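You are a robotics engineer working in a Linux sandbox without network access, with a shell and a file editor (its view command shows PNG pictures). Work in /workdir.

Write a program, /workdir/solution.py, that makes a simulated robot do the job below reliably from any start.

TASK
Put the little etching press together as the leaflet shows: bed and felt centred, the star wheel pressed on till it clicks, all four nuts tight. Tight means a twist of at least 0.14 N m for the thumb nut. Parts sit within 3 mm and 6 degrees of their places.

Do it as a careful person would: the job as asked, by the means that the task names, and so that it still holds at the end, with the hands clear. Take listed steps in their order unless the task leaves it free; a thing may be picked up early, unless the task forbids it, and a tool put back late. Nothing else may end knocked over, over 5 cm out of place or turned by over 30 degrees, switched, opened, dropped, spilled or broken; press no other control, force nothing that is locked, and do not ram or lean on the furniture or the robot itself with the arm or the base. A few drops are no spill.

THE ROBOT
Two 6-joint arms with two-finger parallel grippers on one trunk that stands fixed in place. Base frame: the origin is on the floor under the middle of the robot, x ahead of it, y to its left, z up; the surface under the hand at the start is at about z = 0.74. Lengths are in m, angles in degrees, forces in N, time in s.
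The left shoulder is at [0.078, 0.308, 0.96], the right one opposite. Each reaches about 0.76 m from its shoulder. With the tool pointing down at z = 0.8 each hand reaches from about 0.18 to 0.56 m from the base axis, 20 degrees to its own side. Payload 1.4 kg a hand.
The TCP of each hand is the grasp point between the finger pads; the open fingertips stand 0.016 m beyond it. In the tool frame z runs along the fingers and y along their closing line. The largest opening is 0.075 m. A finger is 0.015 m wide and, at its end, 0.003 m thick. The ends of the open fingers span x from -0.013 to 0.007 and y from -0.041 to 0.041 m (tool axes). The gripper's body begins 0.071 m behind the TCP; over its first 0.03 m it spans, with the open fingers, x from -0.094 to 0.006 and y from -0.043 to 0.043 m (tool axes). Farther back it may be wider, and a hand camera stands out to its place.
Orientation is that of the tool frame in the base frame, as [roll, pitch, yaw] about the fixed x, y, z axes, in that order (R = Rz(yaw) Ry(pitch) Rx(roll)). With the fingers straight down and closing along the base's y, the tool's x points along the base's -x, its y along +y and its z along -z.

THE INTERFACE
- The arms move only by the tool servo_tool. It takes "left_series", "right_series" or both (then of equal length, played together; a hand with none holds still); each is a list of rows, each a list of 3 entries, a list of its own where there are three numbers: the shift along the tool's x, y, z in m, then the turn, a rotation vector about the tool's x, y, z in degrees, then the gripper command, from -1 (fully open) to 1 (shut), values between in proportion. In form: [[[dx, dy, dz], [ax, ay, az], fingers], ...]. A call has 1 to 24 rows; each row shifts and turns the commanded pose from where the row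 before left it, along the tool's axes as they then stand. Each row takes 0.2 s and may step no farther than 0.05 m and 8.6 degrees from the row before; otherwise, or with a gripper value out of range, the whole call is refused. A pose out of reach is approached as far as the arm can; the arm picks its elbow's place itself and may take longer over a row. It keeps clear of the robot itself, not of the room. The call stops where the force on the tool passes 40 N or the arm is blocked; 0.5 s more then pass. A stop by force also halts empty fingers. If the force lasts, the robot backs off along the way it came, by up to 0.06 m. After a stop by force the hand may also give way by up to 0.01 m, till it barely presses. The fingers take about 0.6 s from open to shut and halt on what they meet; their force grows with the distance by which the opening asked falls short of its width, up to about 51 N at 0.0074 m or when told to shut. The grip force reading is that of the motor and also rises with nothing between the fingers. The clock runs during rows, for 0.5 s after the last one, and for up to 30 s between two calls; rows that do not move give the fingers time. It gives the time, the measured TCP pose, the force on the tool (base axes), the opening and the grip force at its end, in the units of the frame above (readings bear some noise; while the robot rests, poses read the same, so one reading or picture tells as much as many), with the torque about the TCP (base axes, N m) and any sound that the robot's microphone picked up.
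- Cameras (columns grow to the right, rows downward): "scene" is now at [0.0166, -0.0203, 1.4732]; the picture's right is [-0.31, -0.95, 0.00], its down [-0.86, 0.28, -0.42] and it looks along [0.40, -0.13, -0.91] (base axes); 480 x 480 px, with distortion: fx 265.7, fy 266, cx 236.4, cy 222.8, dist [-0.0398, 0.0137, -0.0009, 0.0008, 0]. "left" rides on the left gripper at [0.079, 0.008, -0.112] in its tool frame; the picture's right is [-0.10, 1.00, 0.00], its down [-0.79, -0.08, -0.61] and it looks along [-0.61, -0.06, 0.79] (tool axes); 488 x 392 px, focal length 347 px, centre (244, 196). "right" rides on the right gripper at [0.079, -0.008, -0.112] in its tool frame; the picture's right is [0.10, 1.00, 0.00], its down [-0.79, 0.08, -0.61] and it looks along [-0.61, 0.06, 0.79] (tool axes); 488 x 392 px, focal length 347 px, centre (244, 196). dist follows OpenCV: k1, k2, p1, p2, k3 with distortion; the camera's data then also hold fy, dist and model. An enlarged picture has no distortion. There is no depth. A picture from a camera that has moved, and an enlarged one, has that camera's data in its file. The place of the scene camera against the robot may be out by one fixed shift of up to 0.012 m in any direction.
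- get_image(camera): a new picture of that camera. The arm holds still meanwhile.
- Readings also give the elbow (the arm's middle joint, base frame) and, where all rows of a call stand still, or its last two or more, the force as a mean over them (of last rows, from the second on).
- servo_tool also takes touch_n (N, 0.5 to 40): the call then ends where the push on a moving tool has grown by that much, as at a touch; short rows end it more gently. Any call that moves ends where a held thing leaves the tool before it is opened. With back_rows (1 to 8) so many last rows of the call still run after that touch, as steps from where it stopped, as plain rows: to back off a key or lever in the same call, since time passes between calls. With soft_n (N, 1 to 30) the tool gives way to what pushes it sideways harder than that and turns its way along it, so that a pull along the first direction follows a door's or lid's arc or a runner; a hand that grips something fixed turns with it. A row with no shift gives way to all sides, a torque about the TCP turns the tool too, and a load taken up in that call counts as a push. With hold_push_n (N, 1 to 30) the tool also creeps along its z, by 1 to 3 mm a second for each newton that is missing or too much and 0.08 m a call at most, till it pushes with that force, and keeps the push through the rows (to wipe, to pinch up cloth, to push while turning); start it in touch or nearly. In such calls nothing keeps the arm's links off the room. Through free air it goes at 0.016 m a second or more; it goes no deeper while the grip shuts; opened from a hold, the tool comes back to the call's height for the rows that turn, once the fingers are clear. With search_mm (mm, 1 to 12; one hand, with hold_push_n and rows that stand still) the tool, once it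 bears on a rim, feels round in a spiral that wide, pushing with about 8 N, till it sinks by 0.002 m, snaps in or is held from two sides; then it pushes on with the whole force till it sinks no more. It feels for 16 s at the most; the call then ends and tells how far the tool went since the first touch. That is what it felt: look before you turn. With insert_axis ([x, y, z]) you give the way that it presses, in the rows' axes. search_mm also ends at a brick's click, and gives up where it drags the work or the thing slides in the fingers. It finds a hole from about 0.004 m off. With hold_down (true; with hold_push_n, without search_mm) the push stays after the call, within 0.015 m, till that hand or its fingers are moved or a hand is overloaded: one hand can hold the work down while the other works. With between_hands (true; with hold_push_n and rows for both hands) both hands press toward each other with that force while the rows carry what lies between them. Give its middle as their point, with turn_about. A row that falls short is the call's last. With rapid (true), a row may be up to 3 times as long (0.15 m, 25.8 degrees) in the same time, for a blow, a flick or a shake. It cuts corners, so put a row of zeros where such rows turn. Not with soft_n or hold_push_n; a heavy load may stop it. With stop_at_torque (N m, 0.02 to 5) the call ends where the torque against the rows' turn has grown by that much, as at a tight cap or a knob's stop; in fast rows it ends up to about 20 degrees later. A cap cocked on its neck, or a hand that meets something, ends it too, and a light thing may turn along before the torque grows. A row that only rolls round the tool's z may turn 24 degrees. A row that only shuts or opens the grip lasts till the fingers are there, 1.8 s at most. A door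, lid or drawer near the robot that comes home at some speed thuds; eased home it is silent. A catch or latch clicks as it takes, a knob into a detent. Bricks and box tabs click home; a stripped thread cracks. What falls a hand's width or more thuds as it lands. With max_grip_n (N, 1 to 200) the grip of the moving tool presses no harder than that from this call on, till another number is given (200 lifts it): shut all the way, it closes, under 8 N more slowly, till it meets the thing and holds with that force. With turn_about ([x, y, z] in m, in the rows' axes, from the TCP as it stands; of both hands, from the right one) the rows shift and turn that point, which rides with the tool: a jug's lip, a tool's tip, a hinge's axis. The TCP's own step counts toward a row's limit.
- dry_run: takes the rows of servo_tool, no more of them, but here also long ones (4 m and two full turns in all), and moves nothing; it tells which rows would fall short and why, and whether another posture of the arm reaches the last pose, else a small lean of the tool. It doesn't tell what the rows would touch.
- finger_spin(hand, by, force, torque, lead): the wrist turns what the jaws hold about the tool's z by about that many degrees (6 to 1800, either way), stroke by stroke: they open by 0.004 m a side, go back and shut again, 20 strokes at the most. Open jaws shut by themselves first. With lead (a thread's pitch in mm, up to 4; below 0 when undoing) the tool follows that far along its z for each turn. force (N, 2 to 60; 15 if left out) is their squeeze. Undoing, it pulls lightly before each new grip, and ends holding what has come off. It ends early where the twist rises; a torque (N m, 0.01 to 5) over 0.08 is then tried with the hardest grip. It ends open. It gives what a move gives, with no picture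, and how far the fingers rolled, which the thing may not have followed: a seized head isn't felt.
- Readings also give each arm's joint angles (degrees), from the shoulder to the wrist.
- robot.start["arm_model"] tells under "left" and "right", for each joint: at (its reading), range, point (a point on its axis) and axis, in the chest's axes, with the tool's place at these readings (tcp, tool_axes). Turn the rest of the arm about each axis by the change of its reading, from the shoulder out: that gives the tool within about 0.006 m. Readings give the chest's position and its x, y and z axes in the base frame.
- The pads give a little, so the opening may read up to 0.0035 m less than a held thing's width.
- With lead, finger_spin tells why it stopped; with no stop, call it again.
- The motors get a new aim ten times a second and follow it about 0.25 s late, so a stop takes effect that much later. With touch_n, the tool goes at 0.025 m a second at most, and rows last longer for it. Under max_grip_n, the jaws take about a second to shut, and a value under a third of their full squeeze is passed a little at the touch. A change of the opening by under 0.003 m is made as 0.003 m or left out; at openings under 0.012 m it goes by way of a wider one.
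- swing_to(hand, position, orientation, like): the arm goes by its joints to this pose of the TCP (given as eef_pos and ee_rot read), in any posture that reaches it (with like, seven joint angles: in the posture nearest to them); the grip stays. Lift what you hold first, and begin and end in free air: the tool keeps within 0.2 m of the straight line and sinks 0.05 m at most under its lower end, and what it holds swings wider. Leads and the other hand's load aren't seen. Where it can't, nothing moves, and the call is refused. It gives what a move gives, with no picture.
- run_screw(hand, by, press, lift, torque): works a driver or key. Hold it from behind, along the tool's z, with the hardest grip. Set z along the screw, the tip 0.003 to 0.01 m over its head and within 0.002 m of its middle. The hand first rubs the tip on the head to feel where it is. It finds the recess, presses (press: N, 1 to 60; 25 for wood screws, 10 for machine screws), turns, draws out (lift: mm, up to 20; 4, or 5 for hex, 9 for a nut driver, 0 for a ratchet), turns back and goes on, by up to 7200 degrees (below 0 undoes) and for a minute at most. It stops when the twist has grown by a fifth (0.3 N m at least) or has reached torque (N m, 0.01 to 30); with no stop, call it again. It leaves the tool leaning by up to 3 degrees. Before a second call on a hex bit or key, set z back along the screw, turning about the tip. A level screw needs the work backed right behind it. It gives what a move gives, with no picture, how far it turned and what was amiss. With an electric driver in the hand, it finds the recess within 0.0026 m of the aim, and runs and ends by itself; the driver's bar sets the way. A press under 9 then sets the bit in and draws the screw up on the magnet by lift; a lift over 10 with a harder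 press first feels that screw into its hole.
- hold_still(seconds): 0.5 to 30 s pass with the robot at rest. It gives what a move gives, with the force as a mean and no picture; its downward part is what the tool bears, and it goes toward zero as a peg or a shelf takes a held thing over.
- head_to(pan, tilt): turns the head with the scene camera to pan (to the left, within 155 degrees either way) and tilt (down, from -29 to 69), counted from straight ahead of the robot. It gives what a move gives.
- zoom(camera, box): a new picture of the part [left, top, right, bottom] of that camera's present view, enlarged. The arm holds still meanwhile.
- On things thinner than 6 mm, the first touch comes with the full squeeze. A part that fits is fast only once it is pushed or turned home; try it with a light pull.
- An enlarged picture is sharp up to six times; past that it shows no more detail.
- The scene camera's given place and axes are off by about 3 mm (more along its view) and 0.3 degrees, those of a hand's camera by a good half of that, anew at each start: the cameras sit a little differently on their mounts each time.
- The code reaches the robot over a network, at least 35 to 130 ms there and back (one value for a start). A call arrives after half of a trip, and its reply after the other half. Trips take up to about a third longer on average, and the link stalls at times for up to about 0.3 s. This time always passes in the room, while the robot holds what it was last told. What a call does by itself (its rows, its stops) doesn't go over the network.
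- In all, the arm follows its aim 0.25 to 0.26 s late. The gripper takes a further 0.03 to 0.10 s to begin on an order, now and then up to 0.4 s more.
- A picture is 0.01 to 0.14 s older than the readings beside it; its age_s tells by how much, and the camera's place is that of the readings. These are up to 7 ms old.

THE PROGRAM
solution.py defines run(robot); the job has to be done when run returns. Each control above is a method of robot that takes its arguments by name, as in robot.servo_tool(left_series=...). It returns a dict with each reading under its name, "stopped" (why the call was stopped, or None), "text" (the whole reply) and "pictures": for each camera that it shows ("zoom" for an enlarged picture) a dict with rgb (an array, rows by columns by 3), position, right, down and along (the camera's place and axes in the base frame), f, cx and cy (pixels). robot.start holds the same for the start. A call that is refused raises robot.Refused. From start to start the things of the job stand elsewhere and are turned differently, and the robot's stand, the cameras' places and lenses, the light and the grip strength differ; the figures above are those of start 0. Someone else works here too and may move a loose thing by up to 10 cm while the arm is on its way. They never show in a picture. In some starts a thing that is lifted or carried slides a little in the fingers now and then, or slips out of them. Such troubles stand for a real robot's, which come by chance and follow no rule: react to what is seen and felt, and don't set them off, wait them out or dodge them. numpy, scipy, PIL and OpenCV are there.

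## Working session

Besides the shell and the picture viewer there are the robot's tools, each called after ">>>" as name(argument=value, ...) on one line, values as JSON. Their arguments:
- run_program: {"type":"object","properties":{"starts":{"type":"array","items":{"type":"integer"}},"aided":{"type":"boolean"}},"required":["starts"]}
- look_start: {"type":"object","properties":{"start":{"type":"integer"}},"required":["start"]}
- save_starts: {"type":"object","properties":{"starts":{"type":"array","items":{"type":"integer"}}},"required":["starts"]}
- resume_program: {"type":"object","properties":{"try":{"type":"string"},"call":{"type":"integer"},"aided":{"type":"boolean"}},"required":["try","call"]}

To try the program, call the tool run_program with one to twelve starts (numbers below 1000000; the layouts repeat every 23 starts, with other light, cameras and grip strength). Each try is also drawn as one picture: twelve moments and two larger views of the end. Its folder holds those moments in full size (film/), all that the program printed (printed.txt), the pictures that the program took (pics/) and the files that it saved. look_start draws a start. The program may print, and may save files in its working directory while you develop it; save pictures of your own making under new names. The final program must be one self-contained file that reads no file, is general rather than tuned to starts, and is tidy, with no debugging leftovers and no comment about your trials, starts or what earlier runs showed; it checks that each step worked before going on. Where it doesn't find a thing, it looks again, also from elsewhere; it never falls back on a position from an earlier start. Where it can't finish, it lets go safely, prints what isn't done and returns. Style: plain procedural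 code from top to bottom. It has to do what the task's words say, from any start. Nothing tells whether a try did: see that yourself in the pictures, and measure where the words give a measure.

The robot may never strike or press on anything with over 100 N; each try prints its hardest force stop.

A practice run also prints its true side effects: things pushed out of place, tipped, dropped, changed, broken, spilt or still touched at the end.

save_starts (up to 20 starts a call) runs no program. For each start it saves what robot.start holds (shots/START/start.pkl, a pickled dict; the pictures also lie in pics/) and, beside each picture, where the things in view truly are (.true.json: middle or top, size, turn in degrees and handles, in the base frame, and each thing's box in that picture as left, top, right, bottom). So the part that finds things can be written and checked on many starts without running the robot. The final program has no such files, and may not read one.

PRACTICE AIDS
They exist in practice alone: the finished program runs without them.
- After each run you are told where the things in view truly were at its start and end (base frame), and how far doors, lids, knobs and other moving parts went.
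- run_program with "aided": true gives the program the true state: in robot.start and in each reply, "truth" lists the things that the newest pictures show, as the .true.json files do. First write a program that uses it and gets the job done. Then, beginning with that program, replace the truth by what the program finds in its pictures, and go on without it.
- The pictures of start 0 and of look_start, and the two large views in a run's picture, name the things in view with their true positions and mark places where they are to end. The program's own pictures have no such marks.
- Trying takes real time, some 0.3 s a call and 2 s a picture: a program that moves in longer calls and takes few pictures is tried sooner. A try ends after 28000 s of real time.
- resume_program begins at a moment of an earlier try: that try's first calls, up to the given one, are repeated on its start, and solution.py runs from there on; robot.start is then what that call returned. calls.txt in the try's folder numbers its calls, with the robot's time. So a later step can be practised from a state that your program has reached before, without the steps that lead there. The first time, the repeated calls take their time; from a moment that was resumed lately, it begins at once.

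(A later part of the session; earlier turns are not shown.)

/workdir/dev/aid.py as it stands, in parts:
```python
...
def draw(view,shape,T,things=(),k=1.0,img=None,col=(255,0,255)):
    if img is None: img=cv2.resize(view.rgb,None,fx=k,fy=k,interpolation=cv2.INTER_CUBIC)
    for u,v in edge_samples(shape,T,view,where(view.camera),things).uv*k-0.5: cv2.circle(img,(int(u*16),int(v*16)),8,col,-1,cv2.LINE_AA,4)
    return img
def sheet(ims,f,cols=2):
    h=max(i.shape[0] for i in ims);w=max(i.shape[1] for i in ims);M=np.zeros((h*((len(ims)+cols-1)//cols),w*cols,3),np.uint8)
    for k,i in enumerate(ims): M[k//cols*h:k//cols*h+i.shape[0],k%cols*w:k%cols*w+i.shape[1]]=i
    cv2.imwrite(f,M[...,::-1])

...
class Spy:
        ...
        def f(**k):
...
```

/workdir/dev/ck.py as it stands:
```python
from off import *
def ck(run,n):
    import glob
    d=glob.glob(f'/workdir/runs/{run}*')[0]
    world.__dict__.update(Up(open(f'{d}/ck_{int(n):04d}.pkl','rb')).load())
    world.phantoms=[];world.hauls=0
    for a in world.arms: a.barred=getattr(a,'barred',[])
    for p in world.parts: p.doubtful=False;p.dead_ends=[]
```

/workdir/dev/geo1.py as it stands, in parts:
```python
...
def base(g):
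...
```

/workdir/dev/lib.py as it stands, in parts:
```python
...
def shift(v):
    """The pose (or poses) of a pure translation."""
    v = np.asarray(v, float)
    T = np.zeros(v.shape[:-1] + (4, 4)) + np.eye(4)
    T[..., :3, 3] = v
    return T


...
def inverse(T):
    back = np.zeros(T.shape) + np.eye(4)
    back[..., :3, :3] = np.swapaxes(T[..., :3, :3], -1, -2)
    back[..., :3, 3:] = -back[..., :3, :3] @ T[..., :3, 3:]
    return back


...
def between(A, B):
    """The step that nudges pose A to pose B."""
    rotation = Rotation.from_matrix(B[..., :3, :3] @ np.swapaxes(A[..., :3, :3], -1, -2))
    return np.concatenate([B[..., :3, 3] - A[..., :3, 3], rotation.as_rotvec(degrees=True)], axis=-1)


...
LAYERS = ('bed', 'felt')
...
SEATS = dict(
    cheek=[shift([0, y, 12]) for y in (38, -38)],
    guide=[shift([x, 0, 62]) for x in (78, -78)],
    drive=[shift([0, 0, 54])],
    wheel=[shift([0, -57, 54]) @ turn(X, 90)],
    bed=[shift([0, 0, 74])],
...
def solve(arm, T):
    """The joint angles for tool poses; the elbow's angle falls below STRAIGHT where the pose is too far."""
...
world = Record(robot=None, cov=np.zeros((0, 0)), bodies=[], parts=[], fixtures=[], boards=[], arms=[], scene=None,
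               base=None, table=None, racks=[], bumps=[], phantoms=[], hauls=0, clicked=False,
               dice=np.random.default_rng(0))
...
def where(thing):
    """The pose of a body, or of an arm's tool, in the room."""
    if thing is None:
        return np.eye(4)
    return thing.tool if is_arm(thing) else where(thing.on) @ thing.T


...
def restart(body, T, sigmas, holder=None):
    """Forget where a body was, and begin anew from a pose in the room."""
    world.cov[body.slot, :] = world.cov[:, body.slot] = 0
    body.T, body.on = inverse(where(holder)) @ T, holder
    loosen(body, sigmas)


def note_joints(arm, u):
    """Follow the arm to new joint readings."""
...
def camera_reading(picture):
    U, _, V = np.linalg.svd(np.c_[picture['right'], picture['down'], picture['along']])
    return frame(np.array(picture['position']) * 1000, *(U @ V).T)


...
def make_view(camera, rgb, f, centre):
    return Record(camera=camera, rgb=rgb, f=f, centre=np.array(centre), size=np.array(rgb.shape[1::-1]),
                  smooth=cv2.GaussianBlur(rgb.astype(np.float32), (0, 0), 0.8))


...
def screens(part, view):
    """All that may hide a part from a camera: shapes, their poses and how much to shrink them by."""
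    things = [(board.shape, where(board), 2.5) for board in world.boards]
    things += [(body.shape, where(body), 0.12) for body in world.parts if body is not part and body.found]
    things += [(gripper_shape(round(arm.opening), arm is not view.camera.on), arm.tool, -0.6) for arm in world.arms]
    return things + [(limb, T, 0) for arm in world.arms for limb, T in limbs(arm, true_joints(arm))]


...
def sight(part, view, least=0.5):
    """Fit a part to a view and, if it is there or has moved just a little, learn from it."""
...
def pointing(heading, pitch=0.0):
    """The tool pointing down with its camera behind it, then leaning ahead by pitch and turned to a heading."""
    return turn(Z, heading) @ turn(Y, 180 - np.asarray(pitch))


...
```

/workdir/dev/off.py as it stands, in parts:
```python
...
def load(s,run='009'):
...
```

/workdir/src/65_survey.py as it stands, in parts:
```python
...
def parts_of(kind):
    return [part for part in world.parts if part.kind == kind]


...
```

```bash
cd /workdir; cat src/70*; sed -n 1,80p src/65*
```

```text
# ---------------------------------------------------------------- choosing grasps

# How far out from its seat a part first meets the press, and how far out it may be let go.
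ENTRY = dict(cheek=139, guide=13, drive=85, bed=55, felt=45, top=40, block=19, bridge=18, nut=8, wheel=13)
DROPS = dict(drive=(0, 18, 22, 26, 30, 34, 38), top=(5, 8), felt=(0, 2, 4), bed=(0, 2), block=(0, 2), guide=(0, 3, 6), nut=(6.5,))
SKEWS = np.array([(0, 0), (8, 0), (-8, 0), (0, 8), (0, -8), (7, 7), (7, -7), (-7, 7), (-7, -7), (16, 0), (-16, 0)])


def sites(kind):
    """Where a part may be pinched, but for its symmetries: the middle, the closing line, the width and a cost."""
    if kind == 'base':
        return [([78, y * s, z], axis, width, 0) for s in SIGNS for z in (48, 56)
                for y, axis, width in ((35, Y, 9.8), (35, X, 17), (39, X, 17))]
    if kind == 'cheek':
        return [([22.75, 0, z], X, 32.5, 0) for z in (104, 98)] + [([18, 0, z], Y, 16, 2) for z in (100, 60)]
    if kind in ROLLERS:
        return [([0, y, 0], X, 14 if kind == 'guide' else 30, abs(y) / 10)
                for y in dict(guide=(0, 8, 19), top=(0, 8), drive=(0, 8, -8))[kind]]
    if kind == 'wheel':
        return [([0, 0, z], unit([1, 1, 0]), 22, abs(z - 26) / 3) for z in (28, 26)]
    if kind in LAYERS:
        half = SHAPES[kind].high
        return [([x, 0, 0], Y, 2 * half[1], x / 30) for x in (0, 50, 56, 62, 75, 88) if x < half[0] - 7]
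    if kind == 'bridge':
        return [([x, 0, z], Y, 16, x / 8 + z / 2) for x in (0, 12) for z in (0, 2)] + [([0, y, 0], Z, 10, 1) for y in (0, 4)]
    if kind == 'block':
        return [([x, 0, z], Y, 23, x / 4 + abs(z - 6) / 6) for x in (0, 4) for z in (9, 5, 0)] + \
            [([0, y, z], X, 20, 2) for y in (0, 9) for z in (10, 5, 0)] + [([0, 0, 0], Z, 28, 1)]
    return [([0, 0, z], turn(Z, 15)[:3, 0], 23.2, abs(z - 2) / 3) for z in (2, 4)]


@functools.cache
def grasps(kind):
    """The poses of the tool in a part's frame with which it can be held, with their depths, widths and costs."""
    found = []
    for centre, axis, width, cost in sites(kind):
        a = across(axis)[0]
        around = frame(np.array(centre, float), a, axis, np.cross(a, axis)) @ turn(Y, np.arange(0, 360, 10))
        around = np.concatenate([around, around @ turn(Z, 180)])
        around = around[around[:, 2, 2] < 0] if kind in ROLLERS else around
        for depth, shallowness in ((15, 6), (12, 1.2), (8, 0), (2, 0.2)):
            tools = around @ shift([0.4 * (16 - depth) - 1, 0, -depth])
            if kind in LAYERS and depth == 15:
                # By the very tips, these can be taken off a bare top even with a leaning tool.
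                up = -np.sign(tools[:, 2, 2])
                lowest = (fingertips(tools, width)[..., 2] * up).min(0)
                tools = shift((up * (1.4 - SHAPES[kind].high[2] - lowest).clip(0))[:, None] * Z) @ tools
            free = apart(gripper_shape(round(width + 6)), tools, SHAPES[kind], np.eye(4), 3) > 1.8
            found += [(tool, depth, width, cost + shallowness) for tool in tools[free]]
    return Record(**dict(zip(('poses', 'depths', 'widths', 'costs'), map(np.array, zip(*found)))))


def symmetries(kind, fine=False):
    """All turns of a part that leave it as it is; with fine, all after which it sits in its seat just as well."""
    if kind in ROLLERS:
        spins = turn(Y, np.arange(0, 360, 10))
        return spins if kind == 'drive' else np.concatenate([spins, turn(Z, 180) @ spins])
    if kind == 'nut' or kind == 'wheel' and fine:
        return turn(Z, np.arange(0, 360, 15 if fine else 30))
    return twins(kind, np.eye(4), None)


def way_out(kind):
    """The direction in which a part comes off the press, in the base's frame."""
    return -Y if kind == 'wheel' else Z


def reach_cost(arm, tools, moves=()):
    """A cost for tool poses (infinite if they are out of reach) that also have to be reached after the moves."""
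    lean = angle_between(tools[..., :3, 2], -Z)
    margin = np.zeros(lean.shape)
    near = lean < 80
    for move in [0 * Z, *moves]:
        if near.any():
            now = leeway(arm, shift(np.broadcast_to(move, lean.shape + (3,))[near]) @ tools[near])
            margin[near] = np.where(margin[near] > 0, np.minimum(margin[near], now), now)
            near = margin > 2
    cost = 0.03 * (16 - margin).clip(0) ** 2 + 0.4 * (7 - margin).clip(0) ** 2 + (lean / 35) ** 2
    return np.where(near, cost, np.inf)


def room_cost(tools, widths, things, moves, least=1):
    """A cost for how near the open gripper comes to things at these poses and after the moves; infinite under least."""
    cost = np.zeros(len(tools))
    for width in np.unique(widths.round()):
        some = np.flatnonzero(widths.round() == width)
        shape = gripper_shape(int(min(width + 7, WIDEST)))
        room = clearance(shape, tools[some], things, 7)
        for move in moves:
            free = room > least
            room[free] = np.minimum(room[free], clearance(shape, shift(move) @ tools[some[free]], things, 7))
        cost[some] = np.where(room > least, 0.25 * (7 - room) ** 2, np.inf)
    return cost


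def fingertips(tools, widths):
    """The corners of the open fingers' ends."""
    return np.stack([spot(tools, [x, 0, 16]) + s * (np.asarray(widths)[..., None] / 2 + 5) * tools[..., :3, 1]
                     for x in (-5, 7) for s in SIGNS])


def ground_cost(tools, widths):
    """A cost for how near the gripper comes to the ground, and its fingertips to where they have met something unseen."""
    tips = fingertips(tools, widths)
    floor = ground(tips)
    bulges = tools[..., 2, :] @ np.array([[x, s * y, z, 1] for x, y, z in BULGES for s in SIGNS]).T
    room = np.minimum((tips[..., 2] - floor).min(0), bulges.min(-1) - floor.min(0))
    bumps = sum(3 * np.exp(-(norm(tips - bump) / 9) ** 2).sum(0) for bump in world.bumps)
    return np.where(room > 0.8, 0.25 * (7 - room).clip(0) ** 2 + bumps, np.inf)


def cheapest(costs, count):
    """The indices of so many of the least finite costs."""
    order = np.argsort(costs, axis=None, kind='stable')[:count]
    return order[np.isfinite(costs.flat[order])]


def picks(arm, part, T, costs, enough=12, ignored=()):
    """The best ways to take a part that lies at T, with these costs for its grasps; skewed ones if need be."""
    options, things, found = grasps(part.kind), obstacles(arm, [part, *ignored]), []
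    T = max(T, grounded(part.shape, T), key=lambda pose: pose[2, 3]) if part.on is None else T
    usable = np.flatnonzero(np.isfinite(costs))
    pivots = shift(options.depths[usable, None] * Z)
    for skews in (SKEWS[:1], SKEWS[1:] if part.kind not in ROLLERS + ('base', 'cheek') else SKEWS[:0]):
        if not len(usable) or not len(skews) or found and min(pick.own for pick in found) < 9:
            break
        square = symmetries(part.kind)[:, None] @ options.poses[usable]
        holds = square @ pivots @ turn(np.c_[skews[:, 0], 0 * skews[:, 0], skews[:, 1]])[:, None, None] @ inverse(pivots)
        skew, _, which = np.indices(holds.shape[:3]).reshape(3, -1)
        holds, square = holds.reshape(-1, 4, 4), np.broadcast_to(square, holds.shape).reshape(-1, 4, 4)
        widths = options.widths[usable[which]] + norm(skews[skew]) / 2
        own = reach_cost(arm, T @ holds, [30 * Z]) + norm(skews[skew]) / 3
        own[options.depths[usable[which]] + widths / 2 * np.sin(np.abs(skews[skew, 0]) * RAD) > 15.5] = np.inf
        rough = own + costs[usable[which]] + ground_cost(T @ holds, widths)
        count = len(found)
        for batch in np.array_split(cheapest(rough, 1200), 12):
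            room = room_cost(T @ holds[batch], widths[batch], things, [15 * Z, 35 * Z])
            for i, extra in zip(batch, room):
                if extra < np.inf and apart(gripper_shape(round(widths[i] + 6)), shift(np.arange(0, 91, 6)[:, None] * Z)
                                            @ T @ holds[i], part.shape, T, 3).min() > 0.8:
                    found.append(Record(cost=own[i] + costs[usable[which[i]]] + extra, own=own[i] + extra, arm=arm,
                                        index=usable[which[i]], hold=holds[i], square=square[i], span=widths[i],
                                        width=options.widths[usable[which[i]]]))
            if len(found) >= count + enough:
                break
    return sorted(found, key=lambda pick: pick.cost)


def entry_cost(kind, tools, widths, things, out, least=1):
    """The costs of the room that the gripper has on its way to these poses at a seat, and the heights to let go at."""
    costs, drops = np.full(len(tools), np.inf), np.zeros(len(tools))
    todo = np.arange(len(tools))
    for drop in DROPS.get(kind, [0]):
        moves = [(ENTRY[kind] + 15 - drop) * share * out for share in (0.3, 0.65, 1)]
        cost = room_cost(shift(drop * out) @ tools[todo], widths[todo], things, moves, least) + drop / 3
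        better = cost < costs[todo]
        costs[todo[better]], drops[todo[better]] = cost[better], drop
        todo = todo[costs[todo] > drop / 3 + 2]
    return costs, drops


@functools.cache
def ways(kind, number):
    """The poses of the tool in the base's frame that bring a part to a seat, with their grasps and costs."""
    B, options = shift((TABLE + FEET) * Z), grasps(kind)
    order = list(SEATS)
    things = [(SHAPES['base'], B), (make_shape([box(-400, 400, -400, 400, 0, BOARD + 6)], 400), shift(TABLE * Z))]
    things += [(SWEPT_WHEEL if other_kind == 'wheel' else SHAPES[other_kind], B @ seat)
               for other_kind in order[:order.index(kind) + 1] for i, seat in enumerate(SEATS[other_kind])
               if (other_kind, i) != (kind, number)]
    tools = (SEATS[kind][number] @ symmetries(kind, True))[:, None] @ options.poses
    steep = tools[..., 2, 2] < -dict(nut=0.76, wheel=0.4).get(kind, 0.55)
    tools, index = tools[steep], np.nonzero(steep)[1]
    costs = entry_cost(kind, B @ tools, options.widths[index], things, way_out(kind))[0]
    good = np.isfinite(costs)
    return Record(tools=tools[good], index=index[good], costs=costs[good])


def about_rod(tools, angle):
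    """Poses of the tool at a nut, in the base's frame, turned clockwise about the nut's rod."""
    rods = shift(np.sign(spot(tools)) * [*RODS[0], 0])
    return rods @ turn(Z, -np.asarray(angle)) @ inverse(rods) @ tools


def push_lead(arm, u, B):
    """By how many degrees for each newton the joints' aims have to lead, to push the wheel along its shaft."""
    hub, way = spot(B, spot(SEATS['wheel'][0])), B[..., :3, 1]
    torques = [(np.cross(hub - spot(T), way) * (T[..., :3, :3] @ axis)).sum(-1) for T, axis in zip(links(arm, u), JOINT_AXES)]
    return np.stack(torques, -1) / 1000 / STIFFNESS


def work_cost(arm, kind, B, tools, stroke=60):
    """A cost for reaching these poses of the tool at a seat, with the base at B, and for pushing or turning there."""
    out = (B[..., :3, :3] @ way_out(kind)) * (ENTRY[kind] + 20)
    if kind == 'nut':
        return sum(reach_cost(arm, B @ about_rod(tools, stroke * share), [out]) for share in (0, 0.5, 1))
    costs = reach_cost(arm, B @ tools, [out])
    near = np.isfinite(costs)
    if kind == 'wheel' and near.any():
        u = solve(arm, (B @ tools)[near])
        lead = 32 * push_lead(arm, u, np.broadcast_to(B, near.shape + (4, 4))[near])
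        costs[near] += (norm(lead) / 10) ** 2 + (3 - leeway(arm, forward(arm, u + lead))).clip(0)
        bracing = zip(np.moveaxis(brace_costs(other(arm), B), -1, 0), crowding(tools))
        costs += functools.reduce(np.minimum, (reach + crowd for reach, crowd in bracing), 35)
    return costs


def seat_costs(arm, kind, number, B):
    """For each grasp, the cost of taking a part to a seat with it."""
    way, costs = ways(kind, number), np.full(len(grasps(kind).costs), np.inf)
    np.minimum.at(costs, way.index, way.costs + work_cost(arm, kind, B, way.tools))
    return costs + grasps(kind).costs


def seat_plan(arm, part, number, hold, width):
    """The best turn in its seat for a part that is held so, and the height to let go at; or None."""
    B, seats = where(world.base), SEATS[part.kind][number] @ symmetries(part.kind, True)
    costs = work_cost(arm, part.kind, B, seats @ hold)
    near = cheapest(costs, 40)
    room, drops = entry_cost(part.kind, B @ seats[near] @ hold, np.full(len(near), width), obstacles(arm, [part]),
                             B[:3, :3] @ way_out(part.kind), 0)
    for i in cheapest(costs[near] + room, 1):
        return Record(number=number, seat=seats[near[i]], drop=drops[i], cost=costs[near[i]] + room[i])


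def direct_picks(part, number, T):
    """The ways to take a part from the pose T straight to a seat, the best first."""
    found = [pick for arm in world.arms for pick in picks(arm, part, T, seat_costs(arm, part.kind, number, where(world.base)))]
    return sorted(found, key=lambda pick: pick.cost)


@functools.cache
def braces():
    """The poses of the tool, in the base's frame, whose shut fingers hold the press down by a cheek; and their costs."""
    B = shift((TABLE + FEET) * Z)
    x, y, against, aside, heading = np.array(list(itertools.product(
        (-15.5, 15.5), (-38, 38), (-15, 0, 15, 30), (-25, -12, 0, 12, 25), range(0, 360, 45)))).T
    tools = (shift(np.c_[x, y, 124 + 0 * x]) @ turn(X, -against) @ turn(Y, aside) @ pointing(heading)
             @ shift([-1, 0, -16]))
    things = [(SHAPES['base'], B)] + [(SHAPES['cheek'], B @ seat) for seat in SEATS['cheek']]
    costs = room_cost(B @ shift(8 * Z) @ tools, np.full(len(tools), -7), things, [20 * Z, 45 * Z]) / 2
    costs += (against / 25) ** 2 + (aside / 17) ** 2 + 2 * (against < 0)
    return Record(tools=tools[costs < 6], costs=costs[costs < 6])


def crowding(tools):
    """For each brace and each of these poses of the hand at the wheel, a cost for how near the two hands come."""
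    centres, radii = np.array([[90, 0, -128], [-40, 0, -80], [-44, 0, -170], [0, 0, -25]]), np.array([32, 60, 50, 28])
    ways_across = apply(braces().tools, centres)[:, None, :, None] - apply(tools, centres)[:, None]
    return (25 - (norm(ways_across) - radii - radii[:, None]).min((2, 3))).clip(0) ** 2 / 60


def brace_costs(arm, B):
    """For each brace, the cost of reaching it with the base at B."""
    return reach_cost(arm, B[..., None, :, :] @ braces().tools, [40 * Z]) + braces().costs


# ---------------------------------------------------------------- getting to know the place

# A hand's camera sees best this far above its axis, clear of the fingers.
ABOVE_FINGERS = 13


def parts_of(kind):
    return [part for part in world.parts if part.kind == kind]


def list_parts():
    for kind in LOOKS:
        for _ in SEATS.get(kind, [None]):
            world.parts.append(add_body(np.eye(4), six(1, 1), kind=kind, shape=SHAPES[kind], found=False,
                                        sought=False, doubtful=False, dead_ends=[], seated=False, number=None,
                                        twists=[], drags=[], tight=False))
    world.base = world.parts[0]


def overview():
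    """A sharp view from the head of all that the arms can reach."""
    return panorama(np.array(list(itertools.product(range(230, 811, 29), range(-640, 621, 30), (740, 860))), float))


def survey():
    """Find the table, the parts and whatever else stands about."""
    world.fixtures, world.red = [], np.zeros((2, 2))
    for part in world.parts:
        part.found = False
    for arm in world.arms:
        park(arm)
    view = world.overview = overview()
    map_table(view)
    search(view, world.parts[:3])
    if not world.base.found:
        raise Trouble('the base is not to be found')
    map_clutter(view, 'white grey black', 25000)
    search(view, world.parts)
    map_clutter(view, 'blue red brown brass grey white black', 5000)
    note_red_mark(view)
    world.racks = [(part.shape, where(part)) for part in world.parts if part.found and part.kind in RACKED]


def note_red_mark(view):
    """Count the red and all visible pixels at the two places where the base's mark may be."""
    T, C = where(world.base), where(view.camera)
    for count, side in zip(world.red, (-1, 1)):
        points = apply(T, np.array([[x, side * 51, z] for x in range(-24, 25, 3) for z in (5, 6.5, 8)]))
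        facing = side * T[:3, 1] @ unit(spot(C) - points[0])
        uv = pixels(view, apply(inverse(C), points)).astype(int)
        seen = in_sight(points, spot(C), screens(world.base, view)) & ((uv >= 0) & (uv < view.size)).all(1)
        count += max(facing - 0.1, 0) * np.array([tinted(view, 'red brown')[uv[seen, 1], uv[seen, 0]].sum(), seen.sum()])


def settle_red_side():
    """Turn the base's frame so that its red mark is on the side of -y; say whether that is certain."""
    votes = 3 * world.red[:, 0] - world.red[:, 1]
    if votes[1] > votes[0]:
        world.base.T, world.red = world.base.T @ turn(Z, 180), world.red[::-1].copy()
    return abs(votes[0] - votes[1]) > 8


def heading_to(arm, point):
    way = point - SHOULDER * [1, arm.side, 1]
    return np.arctan2(way[..., 1], way[..., 0]) / RAD


def vantage(arm, point, distance, aside=0.0, pitch=0.0, room=25):
    """A free pose of the tool whose camera looks at a point, as near as can be to the distance and turn asked."""
    changes = np.array(list(itertools.product((0, 30, 60, 100, 150), range(-60, 61, 15), range(-50, 51, 10))), float)
    changes = changes[np.argsort(norm(changes * [0.4, 0.6, 1]))]
    tools = pointing(heading_to(arm, point) + aside + changes[:, 1], pitch + changes[:, 2])
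    cameras = tools @ arm.camera.T @ turn(X, ABOVE_FINGERS)
    tools = shift(point - (distance + changes[:, :1]) * cameras[:, :3, 2] - spot(cameras)) @ tools
    tools = tools[leeway(arm, tools) > 6][:150]
    free = np.flatnonzero(room_along(arm, solve(arm, tools), room + 1) > room) if len(tools) else []
    if not len(free):
        raise Trouble(f'no place for the {arm.name} hand to look from')
```

```bash
cd /workdir; nproc; ls runs/042_start88 | grep -v '^v_\|^ck_'; ls runs/042_start88/pics | wc -l; ls runs/042_start88/pics | tail -6; cat runs/042_start88/pics/$(ls runs/042_start88/pics | grep json | tail -1); echo; tail -5 runs/042_start88/calls.txt | cut -c1-300; cat dev/off.py; head -c 900 shots/4/pics/000_scene.true.json; sed -n 80,210p src/65*
```

```text
2
calls.txt
film
film.png
pics
printed.txt
solution.py
900
984_zoom.json
984_zoom.png
990_zoom.json
990_zoom.png
997_zoom.json
997_zoom.png
{"position": [0.4089, 0.0351, 0.9954], "right": [-0.6319, 0.774, -0.0415], "down": [0.38, 0.356, 0.8537], "along": [0.6756, 0.5237, -0.519], "f": 1266.3, "cx": 234.9, "cy": 330.6, "age_s": 0.031}
1972 3504.5 s servo_tool
1973 3505.3 s servo_tool
1974 3505.4 s zoom
1975 3511.4 s servo_tool
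1976 3512.2 s servo_tool
from lib import *
exec(open('/workdir/dev/aid.py').read())
import lib
def reset():
    world.cov=np.zeros((0,0))
    for k in ('bodies','parts','fixtures','boards','arms'): setattr(world,k,[])
    world.base=None
def load(s,run='009'):
    st,tiles,truth,reply,wide=pickle.load(open(f'/workdir/runs/{run}_start{s}/cap.pkl','rb'))
    reset()
    class R: start=st
    wake(R);note_reply(reply)
    T={}
    for tl in truth:
        for t in tl or []: T[(t['name'],tuple(t['centre']))]=t
    return tiles,list(T.values()),wide
def mosaic(tiles,f=1200):
    spans=np.array([[(np.array(c)-[t['cx'],t['cy']])/t['f']*f for c in ([0,0],t['rgb'].shape[1::-1])] for t in tiles])
    low=np.floor(spans[:,0].min(0));size=np.ceil(spans[:,1].max(0)-low).astype(int)
    rgb=np.zeros((size[1],size[0],3),np.uint8)
    for t,(a,b) in zip(tiles,spans-low):
        k=f/t['f'];i,j=np.ceil(a+2).astype(int),np.floor(b-2).astype(int)
        M=np.array([[k,0,0],[0,k,0]]);M[:,2]=a-i+0.5*k-0.5
        rgb[i[1]:j[1],i[0]:j[0]]=cv2.warpAffine(t['rgb'],M,tuple(map(int,j-i)),flags=cv2.INTER_CUBIC,borderMode=cv2.BORDER_REPLICATE)
    return make_view(world.scene,rgb,f,-low)
if __name__=='__main__':
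    ims=[]
    for s in (3,16):
        tiles,truth,wide=load(s);v=mosaic(tiles);print(v.size,[round(t['f']) for t in tiles],[t['name'] for t in truth]);ims.append(cv2.resize(v.rgb,None,fx=.65,fy=.65,interpolation=cv2.INTER_AREA))
    sheet(ims,'/tmp/a.png',1)
{"time_s": 0.0, "things": [{"name": "press base", "centre": [0.581, 0.061, 0.817], "size": [0.21, 0.102, 0.155], "yaw": -132.0, "tilt": 0, "foot_top_z": [0.74, 0.895], "box": [202, 188, 267, 259]}, {"name": "side cheek", "centre": [0.655, 0.37, 0.805], "size": [0.078, 0.016, 0.112], "yaw": -90.0, "tilt": 0, "foot_top_z": [0.749, 0.86], "box": [143, 184, 157, 194]}, {"name": "pressure block", "centre": [0.519, 0.424, 0.763], "size": [0.02, 0.023, 0.028], "yaw": 149.0, "tilt": 0, "foot_top_z": [0.749, 0.777], "box": [120, 229, 126, 240]}, {"name": "bridge bar", "centre": [0.575, 0.37, 0.762], "size": [0.078, 0.016, 0.01], "yaw": -90.0, "tilt": 0, "foot_top_z": [0.757, 0.767], "box": [136, 220, 148, 225]}, {"name": "guide roller", "centre": [0.5, 0.28, 0.756], "size": [0.014, 0.014, 0.082], "yaw": -90.0, "tilt": 90, "foot_top_z": [0.749, 0.763], "box": [160, 233, 168, 256]}, {"name": "side         raise Trouble(f'no place for the {arm.name} hand to look from')
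    return tools[free[0]]


def calibrate(arm):
    """Learn an arm's errors by looking at the base and at the parts around it from several sides."""
    good = 0
    for distance, aside, pitch in ((330, 0, 0), (260, 45, 15), (260, -45, -10), (300, 20, 25), (300, -20, 10)):
        travel(arm, vantage(arm, spot(where(world.base), 60 * Z), distance, aside, pitch, 30 if good else 60))
        view = world.view = zoom(arm.camera, np.zeros(2), arm.camera.size)
        if sight(world.base, view):
            good += 1
            note_red_mark(view)
            for part in world.parts[1:]:
                if part.found and try_fit(part, view).amount > 60:
                    sight(part, view, 0.62)
        if good == 3:
            return
    raise Trouble(f'the {arm.name} hand does not see the base')


def missing():
    return [part for part in world.parts if not part.found]


def surroundings(poses):
    """A sharp view from the head of what lies around some poses."""
    around = np.array(list(itertools.product(range(-156, 157, 26), range(-156, 157, 26), (TABLE, TABLE + 120))), float)
    return panorama(np.concatenate([around + spot(T) * [1, 1, 0] for T in poses]))


def follow_base(view):
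    """See whether the base, with all that is on it, has been pushed to another place nearby; if so, take that."""
    base, was = world.base, world.base.T
    stays, best = try_fit(base, view, six((2, 0.01), (0.01, 1))), Record(score=0.0, T=was)
    if stays.score > 0.55 or stays.amount < 100:
        return False
    for yaw, mm in [(yaw, 45) for yaw in range(-30, 31, 5)] + [(0, 4)]:
        base.T = nudge(was, np.r_[0 * Z, yaw * Z]) if mm > 4 else best.T
        found = fit(base.shape, base.T, np.diag(six((mm, 0.5), (0.05, 3)) ** 2), view, screens(base, view), 4)
        best = max(best, found, key=lambda fitted: fitted.score)
    base.T = was
    if best.score < max(0.55, stays.score + 0.15):
        return False
    restart(base, best.T, six((3, 0.3), (0.05, 2)))
    sight(base, view)
    return True


def review(view):
    """Check that the loose parts in a view are where they are thought to be, and search it for the lost ones."""
    if view.camera is world.scene:
        follow_base(view)
    for part in world.parts[bool(mounted()):]:
        if part.found and part.on is None:
            whole = edge_samples(part.shape, where(part), view, where(view.camera), []).weights.sum()
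            if whole > 30 and not sight(part, view) and part.last.amount > 0.6 * whole and in_view(part, view):
                part.found = False
    search_seats(view)
    search(view, world.parts)
    search(view, world.parts, 0.64, True)


def search_seats(view):
    """Look whether a lost part that is due next has fallen onto its place on the press, or part of the way there."""
    due = [kind for kind in SEATS if open_seats(kind)][:1]
    for part in [part for part in missing() if part.kind in due and world.base.found]:
        spins = turn(Z, np.arange(0, 90, 15) if part.kind == 'wheel' else [0])
        heights = shift(np.arange(0, ENTRY[part.kind] + 3, 6)[:, None] * way_out(part.kind))
        poses = np.concatenate([where(world.base) @ heights @ SEATS[part.kind][number] @ spin
                                for number in open_seats(part.kind) for spin in spins])
        things, best = screens(part, view), (0.6, None)
        for T in poses:
            taken = any(twin.found and alike(part.kind, where(twin), T, 9, 180) for twin in parts_of(part.kind))
            found = NOTHING if taken else fit(part.shape, T, np.diag(six(2, 3) ** 2), view, things, 1)
            if found.amount > 25 and found.score > best[0]:
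                best = max(best, (found.score * np.sqrt(min(1, colour_share(part, found.T, view) / 0.7)), found.T),
                           key=lambda pair: pair[0])
        if best[1] is not None:
            restart(part, best[1], six(2, 3))
            part.found, part.sought = sight(part, view), False


def in_view(part, view):
    uv = pixels(view, apply(inverse(where(view.camera)) @ where(part), part.shape.corners))
    return ((uv > 0) & (uv < view.size)).all() and view.rgb[uv[:, 1].astype(int), uv[:, 0].astype(int)].max(1).all()


def find_missing():
    """Look for newly lost parts: from the head where they last were, then everywhere, then with the hands."""
    def lost():
        return [part for part in missing() if not part.sought]

    if not lost():
        return
    for arm in world.arms:
        park(arm)
    poses = [where(part) for part in lost() if where(part)[2, 3] > 0]
    if poses:
        review(surroundings(poses))
    if lost():
        review(overview())
    places = [spot(T) for T in poses + [where(board) for board in world.boards]]
    places += [spot(where(world.base), x * X) for x in (60, -60)]
    for aside, place in itertools.product((0, 50, -50), places):
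        for arm in sorted(world.arms, key=lambda arm: -arm.side * place[1]):
            if lost() and not arm.load:
                try:
                    travel(arm, vantage(arm, np.r_[place[:2], TABLE], 300, aside, -10, 40))
                except Trouble:
                    continue
                review(zoom(arm.camera, np.zeros(2), arm.camera.size))
                park(arm)
    for part in missing():
        part.sought = True


def get_ready():
    """Find everything, and learn the errors of both arms."""
    survey()
    for arm in world.arms:
        use(arm)
        calibrate(arm)
    settle_red_side()
    map_table(world.overview)
```

```bash
cd /workdir; grep -n "centre\|checkpoint" runs/042_start88/printed.txt | cut -c1-120 | sed -n 8,70p; ls runs/042_start88/pics | grep json | sort -n | tail -22 | tr '\n' ' '; grep -n "def mounted" -A12 src/*; grep -n "def open_seats" -A5 src/*
```

```text
531:[332 t593] checkpoint wheel
550:[353 t634] checkpoint bed
561:[364 t654] checkpoint bed
662:[410 t730] checkpoint bed
673:[420 t750] checkpoint felt
691:[440 t777] checkpoint felt
772:[471 t825] checkpoint felt
866:[508 t878] checkpoint top
936:[541 t935] checkpoint block
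1110:[606 t1036] checkpoint block
1180:[635 t1075] checkpoint bridge
1259:[666 t1120] checkpoint bridge
1350:[699 t1168] checkpoint nut
1439:[732 t1217] checkpoint nut
1529:[763 t1262] checkpoint nut
1533:[767 t1270] checkpoint nut
1639:[802 t1314] checkpoint nut
1695:[866 t1490] checkpoint screw
1742:[919 t1637] checkpoint screw
1796:[982 t1797] checkpoint screw
1850:[1042 t1950] checkpoint screw
1869:[1050 t1970] centre [[2.2, -0.5, 0.0], [4.8, -0.2, 0.0]]
1984:[1085 t2029] centre [[5.8, -1.8, 0.0], [-0.9, -1.4, 0.0]]
2153:[1129 t2086] centre [[1.2, -0.6, 0.0], [1.9, -0.2, 0.0]]
2171:[1142 t2108] checkpoint screw
2200:[1168 t2155] checkpoint screw
2235:[1201 t2214] checkpoint screw
2267:[1230 t2266] checkpoint screw
2285:[1243 t2285] checkpoint screw
2287:[1243 t2285] checkpoint screw
2289:[1243 t2285] checkpoint screw
2291:[1243 t2285] checkpoint screw
2442:[1402 t2563] checkpoint screw
2571:[1536 t2791] checkpoint screw
2589:[1550 t2812] checkpoint screw
2605:[1561 t2827] checkpoint screw
2622:[1573 t2842] checkpoint screw
2677:[1622 t2924] checkpoint trouble?
2713:[1653 t2976] checkpoint trouble?
2762:[1697 t3051] checkpoint trouble?
2856:[1791 t3207] checkpoint trouble?
2880:[1809 t3239] checkpoint trouble?
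2942:[1864 t3331] checkpoint screw
3002:[1922 t3421] checkpoint screw
3021:[1930 t3442] centre [[1.7, -0.7, 0.0], [3.2, -0.3, 0.0]]
3193:[1976 t3512] centre [[0.9, -1.4, 0.0], [-0.7, 1.4, 0.0]]
3194:[1976 t3512] checkpoint trouble?
3196:[1976 t3512] checkpoint end
1998_zoom.json 2001_zoom.json 2007_zoom.json 2010_zoom.json 2016_zoom.json 2017_zoom.json 2019_zoom.json 2020_zoom.json 2022_zoom.json 2023_zoom.json 2025_zoom.json 2026_zoom.json 2028_zoom.json 2029_zoom.json 2031_zoom.json 2032_zoom.json 2034_zoom.json 2035_zoom.json 2037_zoom.json 2038_zoom.json 2045_zoom.json 2048_zoom.json src/72_stance.py:51:def mounted():
src/72_stance.py-52-    return [part for part in world.parts if part.seated]
src/72_stance.py-53-
src/72_stance.py-54-
src/72_stance.py-55-def open_seats(kind):
src/72_stance.py-56-    return [number for number in range(len(SEATS[kind])) if number not in [part.number for part in parts_of(kind) if part.seated]]
src/72_stance.py-57-
src/72_stance.py-58-
src/72_stance.py-59-@functools.cache
src/72_stance.py-60-def handles():
src/72_stance.py-61-    """The grasps on the posts of the bare base: their poses, widths, costs and corners (0 to 3)."""
src/72_stance.py-62-    options, B = grasps('base'), shift((TABLE + FEET) * Z)
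src/72_stance.py-63-    steep = np.flatnonzero((options.poses[:, 2, 2] < -0.45) & (options.costs < 1))
src/72_stance.py:55:def open_seats(kind):
src/72_stance.py-56-    return [number for number in range(len(SEATS[kind])) if number not in [part.number for part in parts_of(kind) if part.seated]]
src/72_stance.py-57-
src/72_stance.py-58-
src/72_stance.py-59-@functools.cache
src/72_stance.py-60-def handles():
```

```bash
cd /workdir; cat > dev/rb.py <<'E'
import sys,re,glob,json,copy
from ck import *
def pics(run):
    d=glob.glob(f'/workdir/runs/{run}*')[0]
    zs=[int(l.split()[0]) for l in open(d+'/calls.txt') if l.split()[-1]=='zoom']
    fs=sorted(glob.glob(d+'/pics/*_zoom.json'),key=lambda f:int(f.split('/')[-1].split('_')[0]))
    assert len(zs)==len(fs),(len(zs),len(fs))
    cam={}
    for l in open(d+'/printed.txt'):
        m=re.match(r'\[(\d+) t\d+\]\s+see (\w+) (\w+)',l)
        if m: cam.setdefault(int(m.group(1)),[m.group(2)]).append(m.group(3))
    return d,dict(zip(zs,fs)),cam
def view_of(f,name):
    p=json.load(open(f));p['rgb']=cv2.imread(f[:-4]+'png')[...,::-1].copy()
    camera=world.scene if name=='scene' else [a for a in world.arms if a.name==name][0].camera
    if camera.on is not None:
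        for a in world.arms:
            if a is not camera.on: note_joints(a,solve(a,shift([200,500*a.side,1010])@pointing(40*a.side,10)))
        note_joints(camera.on,solve(camera.on,camera_reading(p)@inverse(camera.given)))
    else:
        for a in world.arms: note_joints(a,solve(a,shift([200,500*a.side,1010])@pointing(40*a.side,10)))
    return make_view(camera,p['rgb'],p['f'],(p['cx'],p['cy']))
if __name__=='__main__':
  for run in sys.argv[1:]:
    d,fs,cam=pics(run);print('==',run)
    cks=sorted(int(f[-8:-4]) for f in glob.glob(d+'/ck_*.pkl'));ims=[]
    for n,(name,*kinds) in sorted(cam.items()):
        if 'felt' not in kinds or 'base' not in kinds or n not in fs: continue
        c=max(k for k in cks if k<n)
        ck(run,c)
        if not all(parts_of(k)[0].seated for k in LAYERS):
            c=min(k for k in cks if k>=n);ck(run,c)
            if c-n>8 or not all(parts_of(k)[0].seated for k in LAYERS): continue
        v=view_of(fs[n],name)
        for p in [world.base]+parts_of('cheek'): sight(p,v)
        s=f'{n} {name:5s} base {world.base.last.score:.2f}/{world.base.last.amount:.0f}'
        for k in LAYERS:
            p=parts_of(k)[0];restart(p,where(world.base)@SEATS[k][0],np.array([4,1.2,.1,.1,.1,.8]),world.base)
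        for k in ('felt','bed'):
            p=parts_of(k)[0];ok=sight(p,v);f=p.last
            s+=f' | {k} {ok:d} {f.score:.2f}/{f.amount:.0f} {between(SEATS[k][0],p.T).round(1)[[0,1,2,5]]} sd {np.sqrt(world.cov[p.slot,p.slot][0,0]):.1f}'
        print(s)
E
cd dev; python3 rb.py 042_start88 042_start85
```

```text
== 042_start88Traceback (most recent call last):
  File "/workdir/dev/rb.py", line 29, in <module>
    c=max(k for k in cks if k<n)
ValueError: max() iterable argument is empty
```

```bash
cd /workdir/dev; sed -i "s/if 'felt' not in kinds or/if n<cks[0] or 'felt' not in kinds or/" rb.py; python3 rb.py 042_start88 042_start85
```

```text
== 042_start88
466 right base 0.74/128 | felt 1 0.82/194 [-0.6 -0.2  2.4 -0. ] sd 1.7 | bed 1 0.82/140 [ 1.4 -0.8 -0.  -0.1] sd 0.9
467 scene base 0.45/656 | felt 0 0.26/322 [ 0. -0.  0.  0.] sd 4.0 | bed 1 0.51/271 [ 0.8 -0.9 -0.  -0.2] sd 0.6
470 right base 0.82/65 | felt 1 0.85/207 [ 1.3 -0.1 -0.   0. ] sd 0.5 | bed 1 0.83/75 [ 0.7 -1.  -0.   0. ] sd 1.0
471 scene base 0.48/664 | felt 0 0.35/253 [ 0. -0.  0.  0.] sd 4.0 | bed 0 0.40/321 [-0.  0.  0.  0.] sd 4.0
1045 scene base 0.73/513 | felt 1 0.85/266 [ 4.9 -0.4 -0.   0.4] sd 0.6 | bed 1 0.79/279 [ 3.9 -1.4 -0.   0.3] sd 0.6
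1048 left  base 0.70/187 | felt 1 0.85/193 [ 5.  -0.1 -0.   0.2] sd 0.3 | bed 1 0.78/176 [ 2.1 -0.4 -0.   0.4] sd 0.5
1061 left  base 0.72/210 | felt 0 0.81/21 [0. 0. 0. 0.] sd 4.0 | bed 1 0.71/110 [-2.9  0.9 -0.   0.5] sd 1.5
1062 scene base 0.41/560 | felt 0 0.38/277 [0. 0. 0. 0.] sd 4.0 | bed 0 0.45/225 [ 0. -0.  0.  0.] sd 4.0
1064 left  base 0.75/194 | felt 1 0.74/42 [-8.2 -0.1 -0.  -0. ] sd 2.3 | bed 1 0.69/111 [ 0.2 -0.7 -0.  -0. ] sd 1.4
1065 scene base 0.42/534 | felt 0 0.42/277 [0. 0. 0. 0.] sd 4.0 | bed 0 0.48/206 [ 0. -0.  0.  0.] sd 4.0
1067 left  base 0.77/191 | felt 0 0.82/42 [0. 0. 0. 0.] sd 4.0 | bed 1 0.69/115 [ 2.4 -1.5  0.   0.9] sd 1.4
1068 scene base 0.46/506 | felt 0 0.41/270 [0. 0. 0. 0.] sd 4.0 | bed 1 0.55/138 [-3.6 -1.9  0.  -0.5] sd 0.6
1070 left  base 0.75/181 | felt 1 0.78/42 [-7.   0.6  0.   0.3] sd 2.1 | bed 1 0.66/110 [-2.3 -1.2 -0.  -0. ] sd 1.4
1071 scene base 0.46/547 | felt 0 0.38/268 [0. 0. 0. 0.] sd 4.0 | bed 1 0.55/131 [-4.7 -2.7  0.  -0.8] sd 0.6
1073 left  base 0.73/182 | felt 1 0.79/41 [-8.1  0.   0.3  7.4] sd 2.3 | bed 1 0.68/115 [-2.7  6.3  0.5  2.2] sd 1.6
1074 scene base 0.50/538 | felt 1 0.64/36 [ 5.1 -1.4 -0.7 -1.1] sd 3.0 | bed 0 0.50/213 [ 0. -0.  0.  0.] sd 4.0
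1080 scene base 0.74/520 | felt 1 0.85/264 [-0.  -1.3  0.  -0.1] sd 0.6 | bed 1 0.78/277 [-0.9 -2.1  0.  -0. ] sd 0.6
1083 left  base 0.71/173 | felt 1 0.86/184 [-0.2 -1.2 -0.  -0.3] sd 0.4 | bed 1 0.79/177 [-2.9 -1.6 -0.  -0.2] sd 0.5
1096 left  base 0.70/244 | felt 1 0.83/44 [-1.2 -0.  -0.  -0.5] sd 1.1 | bed 1 0.81/85 [-2.7 -1.9  0.  -0.7] sd 1.1
1097 scene base 0.47/507 | felt 0 0.42/323 [0. 0. 0. 0.] sd 4.0 | bed 0 0.42/234 [ 0. -0.  0.  0.] sd 4.0
1099 left  base 0.67/242 | felt 1 0.83/44 [-0.7 -0.  -0.  -0.8] sd 1.1 | bed 1 0.81/85 [-2.1 -1.5  0.  -0.9] sd 1.1
1100 scene base 0.46/505 | felt 0 0.36/262 [0. 0. 0. 0.] sd 4.0 | bed 0 0.44/197 [ 0. -0.  0.  0.] sd 4.0
1102 left  base 0.67/250 | felt 1 0.81/44 [-1.  -0.  -0.  -0.6] sd 1.2 | bed 1 0.81/85 [-2.4 -1.7  0.  -0.9] sd 1.1
1103 scene base 0.49/494 | felt 0 0.41/330 [0. 0. 0. 0.] sd 4.0 | bed 0 0.43/248 [ 0. -0.  0.  0.] sd 4.0
1105 left  base 0.67/250 | felt 1 0.81/44 [-1.4 -0.  -0.  -0.7] sd 1.1 | bed 1 0.81/85 [-2.8 -1.5  0.  -1.1] sd 1.1
1106 scene base 0.47/504 | felt 0 0.46/246 [0. 0. 0. 0.] sd 4.0 | bed 1 0.70/55 [-3.8 -2.2  0.4 -0.1] sd 3.3
1108 left  base 0.68/248 | felt 1 0.82/44 [ 0.1 -0.  -0.  -0.4] sd 1.2 | bed 1 0.81/85 [-1.3 -1.8  0.  -0.6] sd 1.2
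1109 scene base 0.46/510 | felt 0 0.37/251 [0. 0. 0. 0.] sd 4.0 | bed 0 0.45/253 [ 0. -0.  0.  0.] sd 4.0
1111 left  base 0.69/243 | felt 1 0.83/42 [ 0.4 -0.  -0.  -0. ] sd 1.2 | bed 1 0.82/85 [-1.  -1.7  0.  -0.4] sd 1.2
1112 scene base 0.44/518 | felt 0 0.34/267 [0. 0. 0. 0.] sd 4.0 | bed 0 0.44/257 [ 0. -0.  0.  0.] sd 4.0
1114 left  base 0.67/237 | felt 1 0.82/44 [ 0.1 -0.  -0.  -0.2] sd 1.2 | bed 1 0.79/85 [-1.2 -1.3 -0.  -0.3] sd 1.1
1115 scene base 0.45/521 | felt 0 0.35/275 [0. 0. 0. 0.] sd 4.0 | bed 0 0.38/290 [ 0. -0.  0.  0.] sd 4.0
1117 left  base 0.68/238 | felt 1 0.82/44 [ 0.8 -0.  -0.  -0.2] sd 1.2 | bed 1 0.81/84 [-0.4 -1.1 -0.  -0.2] sd 1.1
1118 scene base 0.43/511 | felt 0 0.35/276 [0. 0. 0. 0.] sd 4.0 | bed 0 0.39/277 [ 0. -0.  0.  0.] sd 4.0
1124 scene base 0.75/514 | felt 1 0.79/266 [ 3.1 -0.3 -0.  -0.3] sd 0.6 | bed 1 0.78/344 [ 1.8 -1.1 -0.  -0.2] sd 0.6
1127 left  base 0.70/220 | felt 1 0.83/189 [ 2.7 -0.  -0.  -0.5] sd 0.3 | bed 1 0.80/182 [-0.2 -0.4 -0.  -0.4] sd 0.5
1925 scene base 0.73/515 | felt 1 0.84/266 [ 4.  -0.4 -0.  -0.5] sd 0.6 | bed 1 0.78/345 [ 2.7 -1.2 -0.  -0.4] sd 0.6
1928 left  base 0.69/225 | felt 1 0.84/188 [ 3.7 -0.2 -0.  -0.7] sd 0.3 | bed 1 0.80/182 [ 0.3 -0.6 -0.  -0.5] sd 0.5
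1943 left  base 0.73/207 | felt 1 0.84/42 [-5.9 -0.   0.  -0.1] sd 2.2 | bed 1 0.67/107 [ 1.4 -0.6 -0.  -0.8] sd 1.4
1944 scene base 0.43/502 | felt 0 0.39/273 [ 0.  0. -0.  0.] sd 4.0 | bed 0 0.49/203 [ 0.  0. -0.  0.] sd 4.0
1946 left  base 0.69/213 | felt 0 0.85/21 [-0. -0. -0.  0.] sd 4.0 | bed 1 0.66/107 [ 0.6 -0.6 -0.  -0.9] sd 1.5
1947 scene base 0.42/501 | felt 0 0.39/270 [ 0.  0. -0.  0.] sd 4.0 | bed 1 0.57/159 [-1.3 -1.9  0.  -1.9] sd 0.6
1949 left  base 0.70/217 | felt 0 0.76/21 [-0. -0. -0.  0.] sd 4.0 | bed 1 0.67/107 [ 1.6 -0.4 -0.  -0.8] sd 1.5
1950 scene base 0.41/510 | felt 0 0.37/272 [ 0.  0. -0.  0.] sd 4.0 | bed 0 0.48/219 [ 0.  0. -0.  0.] sd 4.0
1952 left  base 0.70/224 | felt 0 0.76/21 [ 0.  0. -0.  0.] sd 4.0 | bed 1 0.71/107 [ 2.9 -0.  -0.  -0.8] sd 1.5
1953 scene base 0.40/505 | felt 0 0.38/274 [ 0.  0. -0.  0.] sd 4.0 | bed 0 0.48/230 [ 0.  0. -0.  0.] sd 4.0
1955 left  base 0.73/220 | felt 0 0.85/21 [ 0.  0. -0.  0.] sd 4.0 | bed 1 0.67/106 [ 3.3  0.  -0.  -0.5] sd 1.4
1956 scene base 0.42/507 | felt 0 0.39/272 [ 0.  0. -0.  0.] sd 4.0 | bed 0 0.48/201 [ 0.  0. -0.  0.] sd 4.0
1958 left  base 0.73/207 | felt 1 0.77/42 [-6.8 -0.  -0.1 -0. ] sd 2.4 | bed 1 0.69/106 [ 0.8 -0.3  0.  -0.7] sd 1.4
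1959 scene base 0.42/511 | felt 0 0.40/272 [ 0.  0. -0.  0.] sd 4.0 | bed 1 0.51/191 [ 0.3 -1.5 -0.  -1.5] sd 0.6
1961 left  base 0.75/207 | felt 0 0.85/21 [ 0.  0. -0.  0.] sd 4.0 | bed 1 0.69/106 [ 1.1 -0.5  0.  -0.7] sd 1.4
1962 scene base 0.43/496 | felt 0 0.39/273 [ 0.  0. -0.  0.] sd 4.0 | bed 1 0.50/193 [ 0.5 -1.4 -0.  -1.4] sd 0.6
1964 left  base 0.75/204 | felt 1 0.74/42 [-8.1 -0.   0.  -0. ] sd 2.3 | bed 1 0.69/106 [ 0.7 -0.5  0.  -0.8] sd 1.4
1965 scene base 0.43/496 | felt 0 0.39/270 [ 0.  0. -0.  0.] sd 4.0 | bed 0 0.49/199 [ 0.  0. -0.  0.] sd 4.0
1971 scene base 0.73/518 | felt 1 0.84/266 [ 4.2 -0.7 -0.  -0.5] sd 0.6 | bed 1 0.79/343 [ 3.  -1.6 -0.  -0.4] sd 0.6
1974 left  base 0.73/193 | felt 1 0.84/190 [ 4.  -0.6 -0.  -0.7] sd 0.3 | bed 1 0.80/169 [ 0.6 -1.1 -0.  -0.5] sd 0.5
== 042_start85
634 right base 0.66/124 | felt 1 0.82/178 [ 3.8 -2.1  3.6 -5.4] sd 1.7 | bed 1 0.83/143 [ 2.6 -2.5 -1.  -5.4] sd 1.6
635 scene base 0.63/773 | felt 0 0.37/258 [ 0.  0. -0.  0.] sd 4.0 | bed 0 0.80/28 [-0.  0. -0.  0.] sd 4.0
639 right base 0.72/88 | felt 1 0.86/206 [-2.6 -1.  -0.  -0.2] sd 0.7 | bed 1 0.86/116 [-0.3 -1.1 -0.  -0.1] sd 1.0
640 scene base 0.65/777 | felt 1 0.53/225 [-1.5  0.4 -0.   0.3] sd 0.6 | bed 1 0.64/322 [-0.8 -0.5  0.  -0.1] sd 0.6
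1352 scene base 0.69/666 | felt 1 0.86/83 [-5.1 -0.1 -0.8 -0.4] sd 1.6 | bed 1 0.76/223 [-4.5 -0.1 -0.  -0.2] sd 0.6
1355 left  base 0.75/567 | felt 1 0.86/111 [-5.4 -0.  -0.  -0.5] sd 0.3 | bed 1 0.80/231 [-4.1 -0.5  0.  -0.3] sd 0.3
1369 left  base 0.43/41 | felt 1 0.86/59 [-6.6  0.1 -0.  -0.5] sd 0.3 | bed 1 0.86/46 [-4.5  0.1  0.  -0.7] sd 0.5
1370 scene base 0.40/609 | felt 0 0.27/186 [ 0. -0. -0.  0.] sd 4.0 | bed 0 0.37/227 [ 0. -0. -0.  0.] sd 4.0
1372 left  base 0.55/18 | felt 0 0.67/44 [ 0.  0. -0.  0.] sd 4.7 | bed 0 0.67/34 [ 0. -0. -0.  0.] sd 4.0
1373 scene base 0.46/667 | felt 1 0.73/38 [-2.4  5.5 -1.5 -3.9] sd 2.7 | bed 0 0.37/240 [ 0.  0. -0.  0.] sd 4.0
1375 left  base 0.59/15 | felt 1 0.78/51 [ 1.5 -1.7 -0.   0.6] sd 1.3 | bed 1 0.82/51 [ 2.1 -0.8 -0.   0.7] sd 1.1
1376 scene base 0.47/645 | felt 0 0.70/44 [ 0. -0. -0.  0.] sd 4.7 | bed 0 0.35/286 [-0.  0. -0.  0.] sd 4.0
1378 left  base 0.63/12 | felt 1 0.77/49 [ 3.9 -2.1 -0.   0.8] sd 0.5 | bed 1 0.79/41 [ 5.  -1.6 -0.   0.7] sd 1.0
1379 scene base 0.47/647 | felt 0 0.70/43 [ 0.  0. -0.  0.] sd 4.7 | bed 0 0.39/326 [ 0.  0. -0.  0.] sd 4.0
1385 scene base 0.75/647 | felt 1 0.86/79 [-1.   0.1 -0.2 -0.5] sd 3.1 | bed 1 0.77/232 [-0.3  0.  -0.  -0.2] sd 0.6
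1388 left  base 0.76/567 | felt 1 0.81/115 [-1.3  0.1 -0.  -0.5] sd 0.3 | bed 1 0.78/235 [ 0.2 -0.3  0.  -0.4] sd 0.3
1805 scene base 0.74/669 | felt 1 0.74/201 [-1.9  0.2 -0.  -0.3] sd 0.6 | bed 1 0.77/233 [-0.3 -0.1 -0.  -0.2] sd 0.6
1808 left  base 0.75/553 | felt 1 0.86/117 [-1.6  0.4 -0.  -0.4] sd 0.3 | bed 1 0.81/240 [ 0.  -0.2 -0.  -0.3] sd 0.3
```

```bash
cd /workdir/dev; cat > rb2.py <<'E'
from rb import *
run=sys.argv[1];d,fs,cam=pics(run);cks=sorted(int(f[-8:-4]) for f in glob.glob(d+'/ck_*.pkl'));ims=[]
for n in map(int,sys.argv[2:]):
    ck(run,max(k for k in cks if k<n));v=view_of(fs[n],cam[n][0])
    for p in [world.base]+parts_of('cheek'): sight(p,v)
    for k in LAYERS:
        p=parts_of(k)[0];restart(p,where(world.base)@SEATS[k][0],np.array([4,1.2,.1,.1,.1,.8]),world.base)
    for k in ('felt','bed'): sight(parts_of(k)[0],v)
    K=2;img=cv2.resize(v.rgb,None,fx=K,fy=K,interpolation=cv2.INTER_CUBIC)
    for k,c in(('felt',(255,0,255)),('bed',(255,0,0)),('base',(0,255,0))):
        p=parts_of(k)[0];draw(v,p.shape,where(p),screens(p,v),K,img,c)
    ims.append(img)
sheet(ims,'/tmp/a.png',2)
E
python3 rb2.py 042_start88 1971 1974
```

```text
(no output)
```

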